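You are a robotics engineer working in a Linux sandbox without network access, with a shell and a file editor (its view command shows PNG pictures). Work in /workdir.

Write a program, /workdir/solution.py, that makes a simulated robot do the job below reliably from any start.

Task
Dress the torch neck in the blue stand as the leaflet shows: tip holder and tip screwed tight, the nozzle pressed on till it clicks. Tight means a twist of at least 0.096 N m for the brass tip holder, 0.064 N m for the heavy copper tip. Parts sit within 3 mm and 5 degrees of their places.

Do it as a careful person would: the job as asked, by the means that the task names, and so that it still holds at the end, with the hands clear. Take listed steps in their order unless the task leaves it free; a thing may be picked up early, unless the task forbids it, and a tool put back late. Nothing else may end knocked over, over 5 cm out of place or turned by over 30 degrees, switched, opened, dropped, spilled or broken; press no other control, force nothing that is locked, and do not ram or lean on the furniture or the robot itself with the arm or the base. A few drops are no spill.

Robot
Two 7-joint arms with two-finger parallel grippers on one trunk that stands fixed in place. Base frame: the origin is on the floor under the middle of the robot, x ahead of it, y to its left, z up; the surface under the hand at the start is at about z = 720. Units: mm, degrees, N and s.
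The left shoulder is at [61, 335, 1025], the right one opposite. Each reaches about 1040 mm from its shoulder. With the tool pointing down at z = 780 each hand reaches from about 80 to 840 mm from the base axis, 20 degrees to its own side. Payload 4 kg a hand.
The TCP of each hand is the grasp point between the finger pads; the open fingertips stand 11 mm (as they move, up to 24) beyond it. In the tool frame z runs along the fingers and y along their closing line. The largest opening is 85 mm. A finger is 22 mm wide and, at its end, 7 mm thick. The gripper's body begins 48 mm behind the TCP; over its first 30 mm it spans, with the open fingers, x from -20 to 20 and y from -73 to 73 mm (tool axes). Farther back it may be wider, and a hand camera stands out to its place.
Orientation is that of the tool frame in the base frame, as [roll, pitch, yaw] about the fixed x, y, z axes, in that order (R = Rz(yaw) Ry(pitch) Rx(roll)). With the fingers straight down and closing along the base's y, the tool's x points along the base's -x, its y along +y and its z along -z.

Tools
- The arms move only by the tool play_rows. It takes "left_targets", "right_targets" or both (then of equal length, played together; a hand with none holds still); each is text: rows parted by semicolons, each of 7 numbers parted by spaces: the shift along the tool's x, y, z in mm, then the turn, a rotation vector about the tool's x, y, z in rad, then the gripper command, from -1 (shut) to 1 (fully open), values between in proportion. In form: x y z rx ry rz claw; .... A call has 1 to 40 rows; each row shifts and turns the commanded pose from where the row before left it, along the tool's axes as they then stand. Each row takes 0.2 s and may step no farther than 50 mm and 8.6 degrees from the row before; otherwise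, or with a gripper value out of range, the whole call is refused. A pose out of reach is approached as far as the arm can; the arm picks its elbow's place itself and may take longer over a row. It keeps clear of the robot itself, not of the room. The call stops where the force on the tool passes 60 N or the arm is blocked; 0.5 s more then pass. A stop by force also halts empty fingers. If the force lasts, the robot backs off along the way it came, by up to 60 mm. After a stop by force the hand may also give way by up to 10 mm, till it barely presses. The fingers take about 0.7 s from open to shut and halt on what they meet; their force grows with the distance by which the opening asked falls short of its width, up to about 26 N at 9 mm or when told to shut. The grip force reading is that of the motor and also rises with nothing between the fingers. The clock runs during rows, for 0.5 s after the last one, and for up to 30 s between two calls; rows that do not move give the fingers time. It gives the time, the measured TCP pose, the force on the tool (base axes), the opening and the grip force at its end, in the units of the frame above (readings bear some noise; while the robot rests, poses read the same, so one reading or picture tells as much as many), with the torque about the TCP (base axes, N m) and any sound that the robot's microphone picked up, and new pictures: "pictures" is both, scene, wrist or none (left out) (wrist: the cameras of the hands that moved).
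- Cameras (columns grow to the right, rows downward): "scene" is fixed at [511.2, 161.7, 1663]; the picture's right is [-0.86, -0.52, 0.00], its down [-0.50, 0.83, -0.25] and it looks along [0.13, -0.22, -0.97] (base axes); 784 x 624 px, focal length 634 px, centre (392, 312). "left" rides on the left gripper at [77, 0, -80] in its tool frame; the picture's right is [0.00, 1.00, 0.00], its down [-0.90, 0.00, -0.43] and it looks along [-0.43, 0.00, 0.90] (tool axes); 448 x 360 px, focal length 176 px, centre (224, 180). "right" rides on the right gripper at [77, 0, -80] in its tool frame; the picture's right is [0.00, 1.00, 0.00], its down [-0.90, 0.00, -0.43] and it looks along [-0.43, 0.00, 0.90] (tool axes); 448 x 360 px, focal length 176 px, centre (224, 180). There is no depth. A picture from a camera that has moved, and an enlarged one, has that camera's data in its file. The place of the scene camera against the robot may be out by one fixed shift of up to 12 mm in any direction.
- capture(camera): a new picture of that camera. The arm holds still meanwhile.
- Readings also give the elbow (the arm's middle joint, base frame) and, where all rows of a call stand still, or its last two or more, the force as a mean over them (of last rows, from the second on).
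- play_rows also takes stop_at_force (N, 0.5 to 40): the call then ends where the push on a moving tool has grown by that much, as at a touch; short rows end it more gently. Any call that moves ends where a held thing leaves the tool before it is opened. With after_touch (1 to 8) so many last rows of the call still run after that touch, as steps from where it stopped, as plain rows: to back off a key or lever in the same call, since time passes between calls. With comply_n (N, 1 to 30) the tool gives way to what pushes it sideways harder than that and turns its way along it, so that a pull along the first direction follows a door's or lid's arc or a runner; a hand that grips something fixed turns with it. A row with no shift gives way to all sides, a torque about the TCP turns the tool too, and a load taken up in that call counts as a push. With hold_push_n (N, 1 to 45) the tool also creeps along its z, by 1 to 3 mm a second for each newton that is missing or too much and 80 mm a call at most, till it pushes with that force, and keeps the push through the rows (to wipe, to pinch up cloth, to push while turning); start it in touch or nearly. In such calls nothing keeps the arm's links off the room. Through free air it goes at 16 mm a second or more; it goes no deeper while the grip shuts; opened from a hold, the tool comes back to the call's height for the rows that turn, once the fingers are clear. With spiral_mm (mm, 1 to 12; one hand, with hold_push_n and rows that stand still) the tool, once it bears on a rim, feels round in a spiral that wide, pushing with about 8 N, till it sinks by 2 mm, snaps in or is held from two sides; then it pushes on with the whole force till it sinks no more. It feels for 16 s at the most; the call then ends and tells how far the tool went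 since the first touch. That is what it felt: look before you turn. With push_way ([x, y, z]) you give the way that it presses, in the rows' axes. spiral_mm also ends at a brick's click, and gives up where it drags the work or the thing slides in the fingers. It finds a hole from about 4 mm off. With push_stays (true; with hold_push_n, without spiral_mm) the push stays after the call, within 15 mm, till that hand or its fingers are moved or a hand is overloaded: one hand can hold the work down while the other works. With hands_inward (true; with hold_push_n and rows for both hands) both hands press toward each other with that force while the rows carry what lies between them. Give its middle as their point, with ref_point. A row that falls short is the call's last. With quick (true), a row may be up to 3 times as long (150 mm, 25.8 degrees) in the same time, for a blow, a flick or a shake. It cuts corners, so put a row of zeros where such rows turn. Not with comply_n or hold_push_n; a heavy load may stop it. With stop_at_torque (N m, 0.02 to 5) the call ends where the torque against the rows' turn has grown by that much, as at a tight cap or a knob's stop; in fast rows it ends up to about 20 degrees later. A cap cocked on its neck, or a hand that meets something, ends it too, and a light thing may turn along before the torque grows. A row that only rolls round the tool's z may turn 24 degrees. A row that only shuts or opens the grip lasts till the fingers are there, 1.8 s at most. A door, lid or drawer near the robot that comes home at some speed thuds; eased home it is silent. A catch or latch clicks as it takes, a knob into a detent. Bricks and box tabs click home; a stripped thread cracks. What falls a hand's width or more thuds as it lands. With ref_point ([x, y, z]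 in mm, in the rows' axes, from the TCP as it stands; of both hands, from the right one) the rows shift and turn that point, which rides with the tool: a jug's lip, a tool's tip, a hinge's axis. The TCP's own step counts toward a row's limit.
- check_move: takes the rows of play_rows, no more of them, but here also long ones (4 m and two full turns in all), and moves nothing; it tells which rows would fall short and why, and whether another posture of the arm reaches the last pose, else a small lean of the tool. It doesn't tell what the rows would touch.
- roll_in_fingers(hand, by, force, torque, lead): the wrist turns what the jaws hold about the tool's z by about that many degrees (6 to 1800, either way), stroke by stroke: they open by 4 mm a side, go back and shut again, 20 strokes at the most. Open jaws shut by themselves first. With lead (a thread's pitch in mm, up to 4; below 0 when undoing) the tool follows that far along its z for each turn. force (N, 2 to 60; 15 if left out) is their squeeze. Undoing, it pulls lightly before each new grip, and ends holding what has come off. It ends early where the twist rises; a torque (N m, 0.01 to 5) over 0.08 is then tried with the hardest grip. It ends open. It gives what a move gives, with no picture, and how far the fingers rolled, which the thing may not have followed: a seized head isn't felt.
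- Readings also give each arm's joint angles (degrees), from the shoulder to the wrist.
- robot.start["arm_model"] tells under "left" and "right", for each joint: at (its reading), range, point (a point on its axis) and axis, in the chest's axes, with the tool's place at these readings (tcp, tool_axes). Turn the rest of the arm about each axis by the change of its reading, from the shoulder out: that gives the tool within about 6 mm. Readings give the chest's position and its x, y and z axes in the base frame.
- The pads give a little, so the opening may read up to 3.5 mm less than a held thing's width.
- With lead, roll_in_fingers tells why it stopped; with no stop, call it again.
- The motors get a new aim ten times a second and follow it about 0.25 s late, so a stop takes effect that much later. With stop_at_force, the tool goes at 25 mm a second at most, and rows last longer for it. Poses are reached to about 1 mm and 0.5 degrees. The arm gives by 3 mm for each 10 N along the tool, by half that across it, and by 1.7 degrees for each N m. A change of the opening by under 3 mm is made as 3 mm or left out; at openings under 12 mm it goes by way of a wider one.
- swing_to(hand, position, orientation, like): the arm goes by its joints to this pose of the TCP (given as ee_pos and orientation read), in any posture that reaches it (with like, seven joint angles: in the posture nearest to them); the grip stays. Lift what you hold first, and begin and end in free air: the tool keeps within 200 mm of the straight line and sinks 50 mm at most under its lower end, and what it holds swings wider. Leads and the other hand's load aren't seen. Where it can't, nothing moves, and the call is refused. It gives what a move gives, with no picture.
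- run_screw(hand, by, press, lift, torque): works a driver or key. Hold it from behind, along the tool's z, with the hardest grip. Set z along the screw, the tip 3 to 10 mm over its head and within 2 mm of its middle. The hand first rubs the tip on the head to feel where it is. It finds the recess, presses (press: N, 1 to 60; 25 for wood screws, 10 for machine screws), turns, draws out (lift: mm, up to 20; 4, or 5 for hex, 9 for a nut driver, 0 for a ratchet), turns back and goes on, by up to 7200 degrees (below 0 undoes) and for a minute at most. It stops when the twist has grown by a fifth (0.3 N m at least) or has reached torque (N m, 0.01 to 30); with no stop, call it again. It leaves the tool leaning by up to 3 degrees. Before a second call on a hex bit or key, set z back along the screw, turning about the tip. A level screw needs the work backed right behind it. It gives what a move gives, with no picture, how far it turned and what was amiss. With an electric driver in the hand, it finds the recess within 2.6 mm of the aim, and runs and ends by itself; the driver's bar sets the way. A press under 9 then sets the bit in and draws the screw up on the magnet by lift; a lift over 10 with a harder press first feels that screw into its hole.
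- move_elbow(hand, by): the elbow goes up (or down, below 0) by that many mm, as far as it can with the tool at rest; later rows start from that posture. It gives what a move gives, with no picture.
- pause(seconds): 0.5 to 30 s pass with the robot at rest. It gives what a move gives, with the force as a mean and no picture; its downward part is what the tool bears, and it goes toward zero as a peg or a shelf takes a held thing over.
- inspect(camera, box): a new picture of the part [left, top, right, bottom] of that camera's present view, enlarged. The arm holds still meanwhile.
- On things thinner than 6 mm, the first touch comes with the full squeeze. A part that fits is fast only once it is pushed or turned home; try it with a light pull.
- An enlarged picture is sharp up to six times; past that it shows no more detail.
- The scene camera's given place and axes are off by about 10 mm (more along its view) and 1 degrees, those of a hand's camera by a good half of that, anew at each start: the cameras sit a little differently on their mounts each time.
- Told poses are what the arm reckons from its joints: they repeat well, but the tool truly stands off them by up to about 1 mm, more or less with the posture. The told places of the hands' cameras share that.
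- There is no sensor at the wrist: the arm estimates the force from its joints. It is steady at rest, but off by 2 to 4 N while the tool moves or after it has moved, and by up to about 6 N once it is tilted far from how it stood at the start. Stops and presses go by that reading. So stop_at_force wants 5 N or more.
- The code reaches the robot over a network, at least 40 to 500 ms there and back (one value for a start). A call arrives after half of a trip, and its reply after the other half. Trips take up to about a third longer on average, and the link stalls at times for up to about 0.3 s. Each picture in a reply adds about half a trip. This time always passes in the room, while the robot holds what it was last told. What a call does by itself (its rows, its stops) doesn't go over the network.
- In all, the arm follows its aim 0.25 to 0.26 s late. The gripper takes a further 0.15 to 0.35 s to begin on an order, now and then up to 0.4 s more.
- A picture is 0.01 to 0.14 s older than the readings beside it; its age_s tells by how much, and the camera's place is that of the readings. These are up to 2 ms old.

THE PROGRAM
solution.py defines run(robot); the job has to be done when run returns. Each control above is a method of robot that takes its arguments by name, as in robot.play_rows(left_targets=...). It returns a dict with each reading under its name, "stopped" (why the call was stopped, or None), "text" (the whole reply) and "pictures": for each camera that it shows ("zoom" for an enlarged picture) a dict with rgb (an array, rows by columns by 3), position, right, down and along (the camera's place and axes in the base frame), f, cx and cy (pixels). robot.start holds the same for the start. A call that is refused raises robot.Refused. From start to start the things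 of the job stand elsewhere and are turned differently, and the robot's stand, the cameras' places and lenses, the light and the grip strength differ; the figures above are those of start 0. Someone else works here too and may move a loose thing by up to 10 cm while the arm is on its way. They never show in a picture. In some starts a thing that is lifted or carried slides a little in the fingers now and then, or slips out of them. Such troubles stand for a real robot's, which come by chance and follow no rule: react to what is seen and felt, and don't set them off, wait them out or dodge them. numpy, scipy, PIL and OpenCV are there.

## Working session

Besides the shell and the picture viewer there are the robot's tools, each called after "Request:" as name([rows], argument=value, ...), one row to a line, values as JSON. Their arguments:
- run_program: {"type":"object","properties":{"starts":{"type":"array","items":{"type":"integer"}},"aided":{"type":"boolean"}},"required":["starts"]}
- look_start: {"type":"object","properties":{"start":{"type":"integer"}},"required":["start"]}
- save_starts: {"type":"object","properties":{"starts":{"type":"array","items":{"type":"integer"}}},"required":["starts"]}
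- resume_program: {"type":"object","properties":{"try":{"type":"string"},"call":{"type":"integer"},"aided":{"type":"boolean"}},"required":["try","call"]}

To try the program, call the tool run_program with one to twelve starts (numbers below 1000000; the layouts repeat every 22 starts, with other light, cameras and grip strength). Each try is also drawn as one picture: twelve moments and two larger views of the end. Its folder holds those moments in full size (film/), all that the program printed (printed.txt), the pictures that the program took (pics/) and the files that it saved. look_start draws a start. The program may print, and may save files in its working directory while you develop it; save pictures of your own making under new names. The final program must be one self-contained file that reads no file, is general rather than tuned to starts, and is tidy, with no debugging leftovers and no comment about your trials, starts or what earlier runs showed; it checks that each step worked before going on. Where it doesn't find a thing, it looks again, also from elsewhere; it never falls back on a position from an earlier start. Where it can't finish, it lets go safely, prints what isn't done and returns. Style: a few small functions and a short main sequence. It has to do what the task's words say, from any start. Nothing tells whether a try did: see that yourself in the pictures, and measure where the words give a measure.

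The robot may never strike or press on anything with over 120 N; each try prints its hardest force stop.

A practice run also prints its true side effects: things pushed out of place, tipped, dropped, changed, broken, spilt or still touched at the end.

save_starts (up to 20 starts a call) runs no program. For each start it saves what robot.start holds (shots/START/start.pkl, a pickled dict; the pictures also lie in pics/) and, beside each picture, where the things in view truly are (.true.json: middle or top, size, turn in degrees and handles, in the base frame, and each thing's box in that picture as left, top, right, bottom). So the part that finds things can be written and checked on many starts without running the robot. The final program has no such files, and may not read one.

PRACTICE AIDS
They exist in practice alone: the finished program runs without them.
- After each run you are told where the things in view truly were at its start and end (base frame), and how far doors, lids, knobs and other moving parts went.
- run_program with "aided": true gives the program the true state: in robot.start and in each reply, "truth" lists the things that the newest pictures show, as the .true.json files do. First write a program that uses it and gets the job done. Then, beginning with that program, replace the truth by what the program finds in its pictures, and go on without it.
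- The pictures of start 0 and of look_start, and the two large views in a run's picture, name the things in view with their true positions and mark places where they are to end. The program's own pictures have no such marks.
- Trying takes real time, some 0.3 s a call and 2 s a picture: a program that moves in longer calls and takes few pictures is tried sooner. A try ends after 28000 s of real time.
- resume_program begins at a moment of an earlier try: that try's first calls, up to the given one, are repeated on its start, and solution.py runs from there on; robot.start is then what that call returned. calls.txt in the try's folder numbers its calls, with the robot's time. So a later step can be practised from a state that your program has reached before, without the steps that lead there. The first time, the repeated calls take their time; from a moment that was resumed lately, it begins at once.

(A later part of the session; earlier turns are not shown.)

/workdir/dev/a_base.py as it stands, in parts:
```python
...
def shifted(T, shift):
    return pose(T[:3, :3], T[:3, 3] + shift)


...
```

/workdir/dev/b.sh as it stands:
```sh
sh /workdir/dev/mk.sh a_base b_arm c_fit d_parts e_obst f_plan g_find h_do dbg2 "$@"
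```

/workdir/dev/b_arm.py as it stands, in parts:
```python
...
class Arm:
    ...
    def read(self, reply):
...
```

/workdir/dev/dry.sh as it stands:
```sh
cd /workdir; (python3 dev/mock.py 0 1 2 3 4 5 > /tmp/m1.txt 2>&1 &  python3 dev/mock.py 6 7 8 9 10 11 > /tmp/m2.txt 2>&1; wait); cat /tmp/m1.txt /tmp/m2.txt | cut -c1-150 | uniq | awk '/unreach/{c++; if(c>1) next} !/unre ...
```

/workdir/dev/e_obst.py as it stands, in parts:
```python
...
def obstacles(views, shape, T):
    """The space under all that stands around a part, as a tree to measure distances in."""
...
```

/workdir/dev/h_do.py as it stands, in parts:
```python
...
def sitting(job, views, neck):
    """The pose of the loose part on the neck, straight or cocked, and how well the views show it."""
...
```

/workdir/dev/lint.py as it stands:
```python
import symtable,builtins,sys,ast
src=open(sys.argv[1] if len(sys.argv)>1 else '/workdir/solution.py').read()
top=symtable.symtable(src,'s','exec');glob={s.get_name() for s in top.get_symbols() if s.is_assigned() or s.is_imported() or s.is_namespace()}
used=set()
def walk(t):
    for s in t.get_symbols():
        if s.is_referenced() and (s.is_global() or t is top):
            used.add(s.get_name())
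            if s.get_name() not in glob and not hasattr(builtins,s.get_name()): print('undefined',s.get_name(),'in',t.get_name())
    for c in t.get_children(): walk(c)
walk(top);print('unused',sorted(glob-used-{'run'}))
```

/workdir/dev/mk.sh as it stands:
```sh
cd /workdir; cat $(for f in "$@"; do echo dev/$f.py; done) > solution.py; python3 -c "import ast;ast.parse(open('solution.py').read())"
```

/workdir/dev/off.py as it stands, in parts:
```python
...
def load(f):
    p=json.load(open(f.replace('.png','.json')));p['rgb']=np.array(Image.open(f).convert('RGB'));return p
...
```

```bash
cd /workdir; cat dev/h_do.py dev/dbg2.py dev/mock.py
```

```text
# ---------------------------------------------------------------- picking up and laying down

def picture(arm, shape, T):
    return arm.look(apply(T, shape.middle), (shape.high - shape.low) / 2 + 18)


def pick_up(part, grasp):
    """Takes a last look, grips the part and lifts it; gives its pose in the tool frame."""
    arm, shape, T = grasp.arm, part.shape, grasp.part
    arm.swing(lookout(grasp.tool))
    arm.grip(grasp.width + 2 * GAP)
    views = [picture(arm, shape, T)]
    hover = shifted(along(grasp.tool, -25 * Z), 45 * Z)
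    arm.move(arm.cleared(hover))
    arm.move(hover)
    views.append(picture(arm, shape, T))
    T, quality = fit(views, shape, T, 3, slack=(2, 2, 2), tilt=(0.05,) * 3)
    shift = apply(T, shape.middle) - apply(grasp.part, shape.middle)
    note("hover", part.name, quality, shift)  #D
    if quality < 0.45:
        keep("hover", part.name, views, T)  #D
        raise Trouble(f"the {part.name} is no longer where it was seen")
    tool = shifted(grasp.tool, shift)
    if not arm.feel(along(tool, -25 * Z), 9, 5):
        arm.settle(along(tool, -25 * Z))
        if not arm.feel(tool, 7, 1.5):
            arm.settle(tool)
    note("down", part.name, arm.pose[:3, 3] - tool[:3, 3], arm.force, arm.width)  #D
    if np.linalg.norm(arm.pose[:3, 3] - tool[:3, 3]) > 2:
        raise Trouble(f"the fingers met something beside the {part.name}")
    views.append(picture(arm, shape, T))
    T, quality = fit(views, shape, T, slack=(1, 1, 1), tilt=(0.05,) * 3)
    keep("pick", part.name, views, T)  #D
    arm.grip(0)
    note("gripped", part.name, quality, arm.width, grasp.width, apply(np.linalg.inv(arm.pose) @ T, shape.middle))  #D
    if not -4 < arm.width - grasp.width < 2:
        arm.grip(grasp.width + 2 * GAP)
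        raise Trouble(f"the fingers missed the {part.name}")
    held = np.linalg.inv(arm.pose) @ T
    arm.load, arm.grasp = apply(held, shape.surface()), grasp
    arm.move(shifted(arm.aim, 30 * Z), 6)
    return held


def in_hand(arm, part, held):
    """The held part's pose in the tool frame as the camera shows it now: between the pads it can slide and tilt."""
    shape = part.shape
    middle = apply(held, shape.middle) * [1, 0, 1]
    held = along(frame(middle, held[:3, 2] * [1, 0, 1], held[:3, 0]), -shape.middle)
    view, before = picture(arm, shape, arm.pose @ held), arm.pose @ held
    fits = [(*fit([view], shape, before, search, (slack, 0.3, slack), (0.01, slack / 18, 0.01), arm.pose[:3, :3]), slack)
            for slack in (1, 3) for search in (0, 8)]
    T, quality, _ = max(fits, key=lambda found: found[1] - 0.05 * found[2])
    note("in hand", part.name, np.array([f[1] for f in fits]), apply(np.linalg.inv(arm.pose) @ T, shape.middle) - middle, angle(T[:3, 2], before[:3, 2]), arm.width)  #D
    keep("inhand", part.name, [view], T)  #D
    if quality < 0.42:
        raise Trouble(f"the {part.name} has shifted in the fingers")
    held = np.linalg.inv(arm.pose) @ T
    arm.load = apply(held, shape.surface())
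    return held


def lay_down(job, arm):
    """Lays the held part on a bare patch of the table, turned so that it is easy to take again; gives the place."""
    spot = free_spot(job, arm)
    ways = np.column_stack([arm.grasp.tool[:3, 0], arm.grasp.part[:3, 2]])
    for by in sorted(range(0, 360, 20), key=lambda by: -(arm.outward(spot) @ spin(Z, by)[:3, :3] @ ways).min()):
        T = spin(Z, by) @ pose(arm.grasp.tool[:3, :3], 0)
        points = apply(T, np.vstack([arm.load, fingers(arm.width)]))
        T = shifted(T, spot - np.r_[apply(T, arm.load).mean(0)[:2], points[:, 2].min()])
        if arm.reaches(T, shifted(T, 70 * Z), arm.cleared(T)):
            break
    arm.swing(T)
    if not arm.feel(shifted(T, 10 * Z), 9, 8):
        arm.feel(shifted(T, -5 * Z), 5, 1)
    note("laid", spot, arm.pose[2, 3] - T[2, 3])  #D
    arm.grip(arm.width + 2 * GAP + 3)
    arm.move(along(arm.aim, -25 * Z), 5)
    return spot + 8 * Z


def roll_clear(arm, part, T, tree):
    """Rolls a lying part away from what it lies against, under the shut fingertips; gives its new place."""
    middle, across = apply(T, part.shape.middle), unit(np.cross(T[:3, 2], Z))
    away = max(across, -across, key=lambda way: tree.query(middle + 22 * way + 3 * Z)[0])
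    surface = apply(T, part.shape.surface())
    crest = surface[surface[:, 2] > surface[:, 2].max() - 0.6].mean(0)
    tools = [along(frame(crest - 3 * away, slope * arm.outward(middle) - Z, way), -FINGERTIP * Z)
             for slope in (0, 0.15, 0.3, 0.6) for way in (away, -away)]
    tool = next((tool for tool in tools if arm.reaches(tool, shifted(tool, 70 * Z))), tools[-1])
    arm.swing(tool)
    arm.grip(0)
    if arm.feel(shifted(tool, 10 * Z), 9, 6) or not arm.feel(shifted(tool, -8 * Z), 5, 1):
        raise Trouble(f"the fingers could not get at the {part.name}")
    note("rolling", arm.pose[2, 3] - tool[2, 3], arm.force)  #D
    arm.feel(shifted(arm.aim, 22 * away - Z), 12, 1)
    arm.move(shifted(arm.aim, 15 * Z), 2)
    return middle + 11 * away


def let_go(job, part):
    """Lays down the part if a hand still holds it, or else opens the fingers and draws them back."""
    for arm in job.arms:
        if arm.load is not None:
            job.seen[part.name] = lay_down(job, arm)
        elif arm.cleared(arm.aim)[2, 3] > arm.aim[2, 3] + 1:
            arm.grip(max(arm.opening, arm.width + 6))
            arm.move(along(arm.aim, -30 * Z), 8)


# ---------------------------------------------------------------- work on the neck

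TRIALS = [(0, 0), (1, 0), (-1, 0), (0, 1), (0, -1), (0, 0), (2, 0), (-2, 0),
          (1.5, 1.3), (-1.5, -1.3), (1.5, -1.3), (-1.5, 1.3)]   # where to feel for the way in


def sitting(job, views, neck):
    """The pose of the loose part on the neck, straight or cocked, and how well the views show it."""
    part, shape = job.loose, job.loose.shape
    turns = [spin(Z, by) for by in (0, 20, 40)] if shape.hexagon else [np.eye(4)]
    turns += [spin(heading(way), 170 / shape.high) for way in range(0, 360, 60) if not part.thread]
    heights = np.arange(part.seat, min(job.fitted.high, part.entry + 12) + 3, 3)
    return best_of(fit(views, shape, shifted(neck @ T, Z * height), slack=(1, 1, 3), tilt=(0.03,) * 3)
                   for height in heights for T in turns)


def measure_neck(job, arm, poses):
    """Measures the neck and the loose part on it anew from these poses, the arm standing much as it will for the work."""
    arm.swing(poses[0])
    views, part = [], job.loose
    for T in poses:
        arm.move(T)
        views.append(picture(arm, job.stack, job.neck))
    guess, slack = pose(np.eye(3), np.r_[job.neck[:2, 3], arm.collar]), (3, 3, 0.01 if part else 1)
    T, quality = best_of(fit(views, stack, guess, 5, slack, (0.001,) * 3) for stack in job.stacks())
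    job.neck = pose(np.eye(3), T[:3, 3])
    note("neck", arm.name, T[:3, 3], quality)  #D
    keep("neck", "", views, T)  #D
    T, likeness = sitting(job, views, job.neck) if part else (None, 0)
    if part: note("sits", part.name, T[:3, 3] - job.neck[:3, 3], angle(T[:3, 2], Z), likeness, truth(part.name))  #D
    if quality < 0.37 and likeness < 0.58:
        job.neck, job.stale = None, True
        raise Trouble("the neck is not where it was")
    if part and likeness < 0.44:
        job.loose, job.stale = None, True
        raise Trouble(f"the {part.name} is not on the neck")
    if part:
        job.height = T[2, 3] + 10 * np.hypot(*T[2, :2]) - job.neck[2, 3]
        if job.height > (part.entry if part.shape is NOZZLE else part.perch + 2.5):
            job.loose, job.seen[part.name] = None, apply(T, part.shape.middle)
            raise Trouble(f"the {part.name} is stuck {job.height - part.perch:.0f} mm too high")


def upright(job, arm, part, held):
    """The tool pose, headed as planned, that stands the held part on its perch."""
    T, planned = np.linalg.inv(held), arm.grasp.placing
    by = np.arctan2(planned[1, 1], planned[0, 1]) - np.arctan2(T[1, 1], T[0, 1])
    tool = shifted(spin(Z, np.degrees(by)) @ T, job.on_neck(part.perch))
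    if arm.spare_reach(shifted(tool, job.rise(part) * Z)) < 0 or apply(tool, BODY)[:, 2].min() < job.on_neck(-10)[2]:
        raise Trouble(f"the {part.name} has turned in the fingers")
    return tool


def lower(job, arm, part, held):
    """Lowers the held part until it is on its perch or sinks no more; gives its height on the neck."""
    heights = [(arm.pose @ held)[2, 3] - job.neck[2, 3]]
    goal = shifted(arm.aim, Z * (part.perch - 5 - heights[0]))
    while len(heights) < 2 or part.perch + 1.5 < heights[-1] < heights[-2] - 0.8:
        arm.feel(goal, 5, 1.2)
        heights.append((arm.pose @ held)[2, 3] - job.neck[2, 3])
    note("lowered", part.name, np.array(heights), (arm.pose @ held)[:2, 3] - job.neck[:2, 3], arm.force)  #D
    return heights[-1]


def set_on(job, arm, part, held):
    """Lowers the held part over or into what is on the neck, feeling for the way in, and lets go of it."""
    measure_neck(job, arm, stations(arm, upright(job, arm, part, held), job.rise(part)))
    held = in_hand(arm, part, held)
    tool = upright(job, arm, part, held)
    arm.move_over(shifted(tool, job.rise(part) * Z))
    across, height = tool[:3, 1], job.fitted.high + 1
    for ahead, aside in TRIALS:
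        arm.settle(shifted(tool, ahead * np.cross(across, Z) + aside * across + Z * (height + 4 - part.perch)))
        height = lower(job, arm, part, held)
        if height < part.entry:
            arm.grip(diameter(part) + 10)
            job.loose, job.height = part, max(height, part.perch)
            arm.clear = arm.other.clear = max(CLEAR, job.on_neck(height + part.shape.high + 15)[2])
            arm.move(along(arm.aim, -50 * Z), 10)
            return
        arm.move(shifted(arm.aim, 5 * Z))
    raise Trouble(f"the {part.name} would not go on")


def over_neck(job, arm, lean, degrees, height):
    """The tool over the neck, turned so far from outward, with its lowest fingertip at a height."""
    T = spin(Z, degrees) @ frame(0, -Z, arm.outward(job.on_neck(0))) @ spin(Y, lean)
    return shifted(T, job.on_neck(height) - np.r_[apply(T, 14 * Z)[:2], apply(T, fingers(14))[:, 2].min()])


def stance(job, height):
    """The arm, the lean and the half stroke with which to work on the neck from above."""
    for lean, half in ((0, 90), (10, 60), (18, 60), (18, 30), (28, 30), (38, 30)):
        for arm in job.nearer(job.on_neck(0)), job.nearer(job.on_neck(0)).other:
            if arm.reaches(*(over_neck(job, arm, lean, turned, height + 25) for turned in (-half, 0, half))):
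                return arm, lean, half
    raise Lost("the neck is out of reach")


def stroke(job, arm, lean, height, start, end, pace=8):
    """Grips the loose part, turns it by pace degrees a row and lets go; gives the twist that then left the wrist."""
    def sweep(start, end, pace):
        turns = np.linspace(start, end, int(abs(start - end) / pace) + 2)[1:]
        poses = [over_neck(job, arm, lean, by, height + job.loose.thread.lead * by / 360) for by in turns]
        if arm.follow(poses, quick=pace > 8)["stopped"]:
            raise Trouble(f"the {arm.name} arm met something")
        arm.turned = end

    opening = arm.opening
    sweep(arm.turned, start, 8)
    arm.settle(arm.aim)
    arm.grip(0)
    if arm.width < 8:
        raise Trouble(f"the fingers missed the {job.loose.name}")
    f0 = arm.force  #D
    sweep(start, end, pace)
    w, f1 = arm.width, arm.force  #D
    twist = arm.twist
    arm.grip(opening)
    strokes.append(f"{twist - arm.twist:.2f}/{w:.1f}/{np.linalg.norm(f0[:2]):.0f}/{np.linalg.norm(f1[:2]):.0f}" + turn_of(job, arm))  #D
    return twist - arm.twist


def screw_tight(job, part):
    """Runs the part home by its round body until the pads slip on it, then nips up a hexagon; tells whether it is tight."""
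    thread = part.thread
    arm, lean, half = stance(job, thread.height)
    measure_neck(job, arm, stations(arm, over_neck(job, arm, lean, 0, thread.height), 40))
    arm.grip(2 * part.shape.outline[:, 1].max() + 11)
    arm.move_over(over_neck(job, arm, lean, 0, thread.height + 45))
    arm.settle(over_neck(job, arm, lean, 0, thread.height))
    arm.turned = 0
    for _ in range(int(((job.height - part.seat) / thread.lead + thread.extra) * 180 / half)):
        stroke(job, arm, lean, thread.height, half, -half)
    note("run", part.name, arm.name, lean, half, " ".join(strokes)); strokes.clear()  #D
    if part.shape.hexagon:
        starts = (30 - 5 * nip % 60 for nip in range(36))
        tight = any(stroke(job, arm, lean, part.seat + 2.5, start, start - 5) > 0.2 for start in starts)
    else:
        tight = np.mean([stroke(job, arm, lean, thread.height, half, -half, 20) for _ in range(5)]) > 0.03
    note("nipped", tight, " ".join(strokes)); strokes.clear()  #D
    arm.move(shifted(arm.aim, 50 * Z), 10)
    return tight


def press_home(job, part):
    """Presses on the nozzle's rim with the fingertips; tells whether it has clicked in."""
    top = job.height + part.shape.high
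    arm, lean, _ = stance(job, top)
    measure_neck(job, arm, stations(arm, over_neck(job, arm, lean, 0, top), 30))
    tool = over_neck(job, arm, lean, 0, top)
    tips = apply(tool, fingers(12))
    tool = shifted(tool, job.on_neck(job.height + part.shape.high) - tips[tips[:, 2] < tips[:, 2].min() + 0.3].mean(0))
    arm.grip(12)
    arm.move_over(shifted(tool, 30 * Z))
    arm.settle(shifted(tool, 8 * Z))
    rest, clicked = arm.force[2], False
    while arm.force[2] - rest < (20 if clicked else 30) and arm.aim[2, 3] > tool[2, 3] - job.height - 26:
        clicked |= "snap" in arm.follow([shifted(arm.aim, -2 * Z)])["text"]
        strokes.append(f"{arm.pose[2, 3] - tool[2, 3] + job.height:.1f}/{arm.force[2] - rest:.0f}/{np.linalg.norm(arm.force[:2]):.0f}")  #D
    note("pressed", arm.name, lean, clicked, " ".join(strokes)); strokes.clear()  #D
    arm.follow(line(arm.aim, shifted(tool, 8 * Z), 5))
    arm.move(shifted(tool, 30 * Z))
    return clicked or job.height < part.seat + 1.5


# ---------------------------------------------------------------- the job

def fetch(job, part, failed):
    """Finds the part and sets it on the neck, or, if it lies badly for that, first brings it to lie better."""
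    T, views = find_part(job, part)
    job.seen[part.name] = apply(T, part.shape.middle)
    tree, grasps = obstacles(views, part.shape, T), []
    for arm in job.nearer(T[:3, 3]), job.nearer(T[:3, 3]).other:
        if all(grasp.cost > 3 for grasp in grasps):
            grasps += filter(None, [choose_grasp(arm, part, T, tree, job.on_neck(part.perch), job.rise(part), failed)])
    grasp = min(grasps, key=lambda grasp: grasp.cost, default=None)
    note("grasp", [(g.arm.name, round(float(g.cost), 2), bool(g.direct), round(angle(g.tool[:3, 2], -Z)), round(angle(g.tool[:3, 2], -g.part[:3, 2]))) for g in grasps])  #D
    if abs(T[2, 2]) < 0.5 and (not grasp or grasp.cost > 8):
        job.seen[part.name] = roll_clear(job.nearer(T[:3, 3]), part, T, tree)
        return
    if not grasp:
        raise Trouble(f"the fingers can't get at the {part.name}")
    failed.append(grasp.tool)
    held = pick_up(part, grasp)
    if grasp.direct:
        set_on(job, grasp.arm, part, held)
    else:
        job.seen[part.name] = lay_down(job, grasp.arm)


def fasten(job, part):
    """Screws or presses the loose part home, and checks that it sits."""
    done = screw_tight(job, part) if part.thread else press_home(job, part) if part.shape is NOZZLE else True
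    arm = next((arm for arm in job.arms if not arm.parked), job.arms[0])
    measure_neck(job, arm, stations(arm, over_neck(job, arm, 15, 0, job.stack.high), 10))
    if not done or job.height > part.seat + 2.5:
        raise Trouble(f"the {part.name} is not home yet")
    job.fitted, job.loose = piled(job.fitted, part.shape, part.seat), None


def fit_part(job, part):
    """Brings a part to the neck and makes it fast; after a mishap it lets go, looks and tries again."""
    failed = []
    for _ in range(9):
        try:
            let_go(job, part)
            if job.neck is None:
                find_neck(job)
            if not job.loose:
                fetch(job, part, failed)
            if job.loose:
                return fasten(job, part)
        except job.mishaps as mishap:
            print(f"Trying again with the {part.name}: {mishap}")
            note("trouble", mishap, truth(part.name), tb())  #D
            if SPY.n > LIMIT: break  #D
    raise Lost(f"the {part.name} could not be fitted")


def run(robot):
    robot = spy(robot)  #D
    job, to_do = Job(robot), list(PARTS)
    restore(job, to_do)  #D
    try:
        for arm in job.arms:
            arm.unfold()
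        while to_do:
            fit_part(job, to_do[0])
            note("DONE", to_do[0].name, truth(to_do[0].name)); store(job, to_do)  #D
            to_do.pop(0)
    except (Lost, *job.mishaps) as reason:
        print(f"Not done: {', '.join(part.name for part in to_do)}, as {reason}.")
        note(reason, tb())  #D
        with suppress(*job.mishaps):
            let_go(job, to_do[0])
    for arm in job.arms:
        with suppress(*job.mishaps):
            arm.park()


import pickle, time, sys, traceback, os, glob
np.set_printoptions(precision=2, suppress=True, linewidth=200)
SPY = None; strokes = []; LOG = open("log.txt", "w", buffering=1); CALLS = open("trace.txt", "w", buffering=1); LIMIT = 1700
class Spy:
    def __init__(s, robot):
        s.r=robot; s.start=robot.start; s.Refused=robot.Refused; s.n=0; s.truth={}; s.last=robot.start; s.state=None
        if 'arm_model' not in s.start:
            k=os.getcwd().split('start')[-1]
            f=min((f for f in glob.glob(f'/workdir/runs/*_start{k}/state*.pkl')),key=lambda f:(round(abs(pickle.load(open(f,'rb'))['time']-s.last['time']),1),-os.path.getmtime(f)))
            s.state=pickle.load(open(f,'rb'));s.n=s.state['n'];print('restored',f,s.state['time'],s.last['time'])
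            s.start=s.state['start']
    def __getattr__(s,name):
        f=getattr(s.r,name)
        def g(**k):
            s.n+=1
            try: r=f(**k)
            except s.Refused as e:
                print(s.n,name,'REFUSED',e,str(k)[:300],file=CALLS);s.n-=1;raise
            if 'time' in r: s.last=r
            h=k.get('hand') or ('left' if 'left_targets' in k else 'right' if 'right_targets' in k else None)
            if h: print(s.n,name,h,r['time'],r[h+'_ee_pos'],r[h+'_orientation'],'F',r[h+'_force'],'w',r[h+'_width'],'J',r[h+'_joint angles'],r[h+'_elbow'],r.get('stopped') or '',file=CALLS)
            for t in r.get('truth') or []: s.truth[t['name'].split()[-1]]=t
            for l in r['text'].split('\n'):
                if any(w in l for w in ('sound','click','thud','crack','heard')): note('HEARD',l[:200],{a:r[a] for a in r if 'sound' in a})
            if r.get('stopped') and not k.get('stop_at_force') and not k.get('stop_at_torque'): note('STOPPED',name,r['stopped'])
            return r
        return g
def spy(robot):
    global SPY
    SPY=Spy(robot);return SPY
def note(*a):
    print(f"[{SPY.n} {SPY.last.get('time',0):.0f}s]",*[round(float(v),2) if isinstance(v,(float,np.floating)) else v for v in a],file=LOG)
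def truth(n):
    t=SPY.truth.get(n);return t and (t['centre'],t.get('tilt'))
def turn_of(job,arm):
    if job.loose.name!='tip' or not SPY.truth: return ''
    tw=arm.twist;arm.zoom([150,100,300,220]);t=SPY.truth.get('tip');return '@%s'%t.get('turn',t.get('yaw'))
def tb(): return ' '.join(f'{f.name}:{f.lineno}' for f in traceback.extract_tb(sys.exc_info()[2]))
def dump(p): return dict(rgb=np.uint8(np.clip(p.rgb,0,255)),told=p.told,sway=p.sway,f=p.f,centre=p.centre,hand=p.arm.name,errors=p.arm.errors,white=p.arm.white,tool=p.arm.pose)
def keep(tag,name,views,T):
    pickle.dump(dict(T=T,truth=SPY.truth.get(name),views=[dump(v.picture) for v in views]),open(f'k{SPY.n:04d}_{tag}_{name}.pkl','wb'))
FIELDS=('errors','collar','white','clear','parked','aim','opening')
def store(job,to_do):
    import resource;note('rss',resource.getrusage(0).ru_maxrss//1024,'cpu',time.process_time())
    pickle.dump(dict(time=SPY.last['time'],n=SPY.n,start=SPY.start,done=7-len(to_do),neck=job.neck,seen=job.seen,stale=job.stale,pan=[dump(v) for v in job.panoramas],arms=[{k:getattr(a,k) for k in FIELDS} for a in job.arms]),open(f'state{SPY.n:04d}.pkl','wb'))
def restore(job,to_do):
    s=SPY.state
    if not s: return
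    r=SPY.pause(seconds=.5)
    for a,d in zip(job.arms,s['arms']):
        a.__dict__.update(d);a.read(r);a.unfold=lambda:None
    job.neck,job.seen,job.stale=s['neck'],s['seen'],s['stale'];job.panoramas=[Picture(p['rgb'],p['f'],p['centre'],a,p['told'],p['sway']) for p,a in zip(s['pan'],job.arms)]
    for _ in range(s['done']):
        p=to_do.pop(0);job.fitted=piled(job.fitted,p.shape,p.seat)
import os;os.environ['MODS']='a_base b_arm c_fit d_parts e_obst f_plan g_find h_do'
exec(open('/workdir/dev/off.py').read())
strokes=[];LIMIT=1e9
class SPY: n=0
def note(*a): print('   ',*[round(float(v),2) if isinstance(v,(float,np.floating)) else v for v in a]) if a[0] in os.environ.get('SHOW','grasp').split() else 0
truth=lambda n:0
import traceback
tb=lambda:' '.join(f'{f.name}:{f.lineno}' for f in traceback.extract_tb(sys.exc_info()[2]))
class Mock:
    class Refused(Exception): pass
    def __init__(s,k):
        s.start=pickle.load(open(f'/workdir/shots/{k}/start.pkl','rb'));s.A=arms_of(k);s.w={'left':85,'right':85};s.t=0;s.n=0;s.width=20;s.floor=None
        for a in s.A.values(): a.joints=a.solve(frame(np.array([480,400*a.side,1000.]),-Z,X));a.pose=a.forward(a.joints)[0]
        s.start={**s.start,**s.reply()}
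    def reply(s,stopped=None):
        s.n+=1;r=dict(stopped=stopped,text='click',time=s.t)
        for n,a in s.A.items():
            r.update({n+'_ee_pos':a.pose[:3,3],n+'_orientation':euler(a.pose),n+'_joint angles':np.degrees(a.joints),n+'_force':[0,0,0],n+'_ft_torque':[0,0,.2*(s.w[n]<22)],n+'_width':s.w[n]})
        return r
    def play_rows(s,left_targets=None,right_targets=None,**k):
        n='left' if left_targets else 'right';a=s.A[n];rows=[np.array(r.split(),float) for r in (left_targets or right_targets).split(';')]
        assert len(rows)<=40
        for r in rows:
            assert np.linalg.norm(r[:3])<=50 and np.degrees(np.linalg.norm(r[3:6]))<=8.6,r
            a.pose=nudged(a.pose,r[:6]);s.t+=.2
            j=a.descend(a.pose,a.joints)
            if j is None: print('      !! unreachable',n,a.pose[:3,3],round(a.spare_reach(a.pose)),np.degrees(a.joints).round(),' '.join(f.name for f in traceback.extract_stack()[-6:-1]))
            else: a.joints=j
        s.w[n]=(r[6]+1)*42.5 or s.width;s.t+=.7
        return s.reply()
    def swing_to(s,hand,position,orientation,like):
        a=s.A[hand];a.pose=pose(Rotation.from_euler('xyz',orientation,degrees=True).as_matrix(),position);a.joints=np.radians(like);s.t+=3;return s.reply()
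    def pause(s,seconds): s.t+=seconds;return s.reply()
    def inspect(s,camera,box):
        C=s.A[camera].pose@CAMERA;s.t+=.4
        return dict(pictures=dict(zoom=dict(rgb=np.zeros((8,8,3),np.uint8)+100,position=C[:3,3],along=C[:3,2],right=C[:3,0],f=800,cx=4,cy=4)))
def fit(views,shape,T,*a,**k): return T,.9
POSES=pickle.load(open('/workdir/dev/poses.pkl','rb'))
def dry(k,neck=None):
    rb=Mock(k);job=Job(rb)
    stud=pickle.load(open(f'/workdir/dev/mounts{k}.pkl','rb'))['left'][1];stud=stud[:3,3] if stud.ndim==2 else stud
    job.neck=pose(np.eye(3),stud if neck is None else neck);print('start',k,job.neck[:3,3])
    G=globals();G['free_spot']=lambda job,arm:np.array([600,120*arm.side,720.])
    def find_part(job,part):
        T=POSES[k][part.name]
        if part.name in job.seen:
            a=next(a for a in job.arms if not a.parked);T=along(a.aim,25*Z)@np.linalg.inv(a.grasp.tool)@a.grasp.part;T=shifted(T,5*Z)
            return T,cKDTree([0*Z])
        f=f'/tmp/rel{k}{part.name}.npy'
        return T,obstacles(np.load(f),part.shape,T) if os.path.exists(f) else cKDTree([0*Z])
    G['find_part']=find_part
    G.setdefault('pu',pick_up)
    def pick(part,grasp): rb.width=grasp.width;return pu(part,grasp)
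    G['pick_up']=pick
    real=height_on_neck
    def hon(job,part):
        h=job.height;real(job,part);job.height=h;return h
    G['height_on_neck']=hon
    try:
        for part in PARTS: print('  ',part.name);fit_part(job,part)
    except Lost as e: print(e)
    G['height_on_neck']=real
    print('calls',rb.n,'time',round(rb.t))
if __name__=='__main__':
    for k in sys.argv[1:]: dry(int(k))
```

```bash
cd /workdir; python3 - <<'E'
s=open('dev/mock.py').read()
s=s.replace("truth=lambda n:0","truth=lambda n:0\nturn_of=lambda *a:''")
s=s.replace("text='click'","text='heard: snap'").replace(".2*(s.w[n]<22)",".3*(s.w[n]<22)")
s=s.replace("np.degrees(np.linalg.norm(r[3:6]))<=8.6,r","np.degrees(np.linalg.norm(r[3:6]))<=(25.8 if k.get('quick') else 8.6),r")
s=s.replace("""            return T,cKDTree([0*Z])
        f=f'/tmp/rel{k}{part.name}.npy'
        return T,obstacles(np.load(f),part.shape,T) if os.path.exists(f) else cKDTree([0*Z])
""","""            return T,None
        f=f'/tmp/rel{k}{part.name}.npy'
        return T,np.load(f) if os.path.exists(f) else None
    G['relief']=lambda views,body:np.array([[0,0,2000.]]) if views is None else views
""")
s=s.replace("""    real=height_on_neck
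    def hon(job,part):
        h=job.height;real(job,part);job.height=h;return h
    G['height_on_neck']=hon
""","""    def sitting(job,views,neck):
        job.count=getattr(job,'count',{});c=job.count[job.loose.name]=job.count.get(job.loose.name,0)+1
        return shifted(neck,Z*(job.loose.perch if c==1 else job.loose.seat)),.9
    G['sitting']=sitting
""").replace("    G['height_on_neck']=real\n","")
open('dev/mock.py','w').write(s)
E
time sh dev/dry.sh
```

```text
start 0 [639.3 -53.3 797.43] insulator [left 1.03 True 6 6] spring [left 1.44 True 4 6] holder [left 0.92 True 6 90] diffuser [right 1.05 True 1 0] tip [right 1.53 True 1 90]
 !! unreachable right [533. -52.7 884. ] 445 [-27. 89. -47. 134. 40. -77. 59.] fetch set_on measure_neck move follow nozzle [right 2.98 True 0 90]
 !! unreachable right [532.24 -53.35 885.4 ] 446 [-27. 89. -47. 134. 40. -77. 59.] fetch set_on measure_neck move followcalls 367 time 801
start 1 [ 635.67 -127.78 798.13] insulator [left 1.23 True 13 12] spring [left 1.72 True 13 12] holder [left 5.29 False 21 90] [left 0.93 True 7 90] diffuser [right 0.61 True 0 0] tip [right 0.85 True 1 90] nozzle [right 2.8 False 33 135] [right 0.56 True 14 90]
 !! unreachable right [ 538.32 -134.64 943.21] 445 [ -9. 62. -0. 134. 60. -98. 14.] fetch set_on move_over move followcalls 413 time 899
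start 2 [706.29 51.94 798.56] insulator [left 1.03 True 6 6] spring [left 2.78 True 20 20] holder [left 1.38 True 6 90] diffuser [right 2.04 True 20 20] tip [right 0.43 True 1 90] nozzle [right 0.62 True 0 90]calls 420 time 865
start 3 [633.47 39.61 797.34] insulator [left 0.91 True 0 0] spring [left 1.25 True 1 0] holder [left 2.05 True 8 90]
 !! unreachable left [637. 107.76 874.1 ] 295 [-51. 110. -81. 106. 104. -3. 8.] fetch set_on move_over move follow diffuser [right 0.61 True 0 0] tip [right 3.92 False 6 84 left 6.73 False 45 90] [right 0.43 True 0 90] nozzle [right 4.95 True 30 60 left 3.88 True 46 45]calls 380 time 823
start 4 [638.99 -11.02 797.42] insulator [left 0.91 True 0 0] spring [left 2.85 True 6 6] holder [left 1.21 True 12 84] diffuser [right 2.45 True 1 90]
 !! unreachable right [549.54 -12.91 872. ] 417 [ -3. 85. -41. 131. 22. -105. 50.] fetch set_on measure_neck move follow tip [right 0.56 True 1 90]
 !! unreachable right [548.67 -13.4 886. ] 424 [ -3. 83. -42. 133. 20. -105. 50.] fetch set_on measure_neck move follow nozzle [right 2.02 True 12 90]
 !! unreachable right [551.29 -11.94 885.4 ] 422 [ -2. 83. -41. 132. 20. -105. 49.] fetch set_on measure_neck move followcalls 377 time 830
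start 5 [738.05 142.41 797.43] insulator [left 1.4 True 20 20] spring [left 1.36 True 6 6] holder [left 0.93 True 6 90] diffuser [right 3.39 True 45 45 left 3.39 True 45 45] tip [right 0.43 True 1 90] nozzle [right 6.56 False 47 135 left 6.56 False 47 135] [right 0.38 True 1 90]calls 443 time 913
start 6 [638.9 61.42 798.61] insulator [left 0.91 True 0 0] spring [left 1.24 True 0 0] holder [left 0.93 True 6 90]
 !! unreachable left [640.96 128.82 874.1 ] 302 [-53. 109. -79. 106. 104. -4. 8.] fetch set_on move_over move follow diffuser [right 0.85 True 6 6] tip [right 4.29 False 20 90 left 4.44 False 30 90] [right 0.44 True 1 90] nozzle [right 3.5 False 13 102 left 3.51 False 17 102] [right 0.37 True 0 90]calls 405 time 875
start 7 [700.46 -43.01 797.55] insulator [left 1.21 True 12 12] spring [left 3.85 True 30 30 right 5.02 True 45 45]
 !! unreachable left [647.03 247.15 920.49] 20 [ 16. 60. -3. 37. 24. 104. 44.] fetch pick pick_up move follow holder [left 3.83 False 6 90 right 4.44 False 31 90] [left 0.92 True 6 90] diffuser [right 0.93 True 6 6] tip [right 3.79 False 6 90] [right 0.43 True 0 90] nozzle [right 2.26 True 0 90]calls 454 time 925
start 8 [730.14 28.68 796.84] insulator [left 1.21 True 12 12] spring [left 1.68 True 12 60] holder [left 2.28 True 12 84] diffuser [right 2.02 True 30 30] tip [right 2.42 False 0 90] [right 0.42 True 0 90] nozzle [right 1.09 True 2 84]calls 445 time 918
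start 9 [651.54 -5.15 797.61] insulator [left 0.91 True 0 0] spring [left 1.33 True 0 0] holder [left 1.18 True 7 70] diffuser [right 0.91 True 12 12] tip [right 0.77 True 7 84] nozzle [right 2.35 True 32 60]calls 365 time 798
start 10 [ 646.8 -130.42 797.24] insulator [left 1.21 True 12 12] spring [left 1.89 True 18 60] holder [left 0.93 True 6 90] diffuser [right 1.21 True 12 12] tip [right 2.74 False 6 96] [right 0.43 True 0 90] nozzle [right 3.51 False 6 90 left 4.36 False 30 120] [right 0.37 True 0 90]calls 413 time 897
start 11 [ 753.93 -140.03 797.31] insulator [left 1.5 True 30 30] spring [left 1.81 True 45 45] holder [left 0.92 True 6 90] diffuser [right 0.93 True 13 12] tip [right 1.49 True 8 84] nozzle [right 30.78 False 21 96]
Trying again with the nozzle: the fingers could not get at the nozzle [right 0.37 True 0 84]calls 425 time 877
real	2m53.470s
user	5m37.535s
sys	0m0.429s
```

```bash
cd /workdir; sh dev/b.sh; python3 dev/lint.py; wc -l solution.py
```

```text
unused []
1421 solution.py
```

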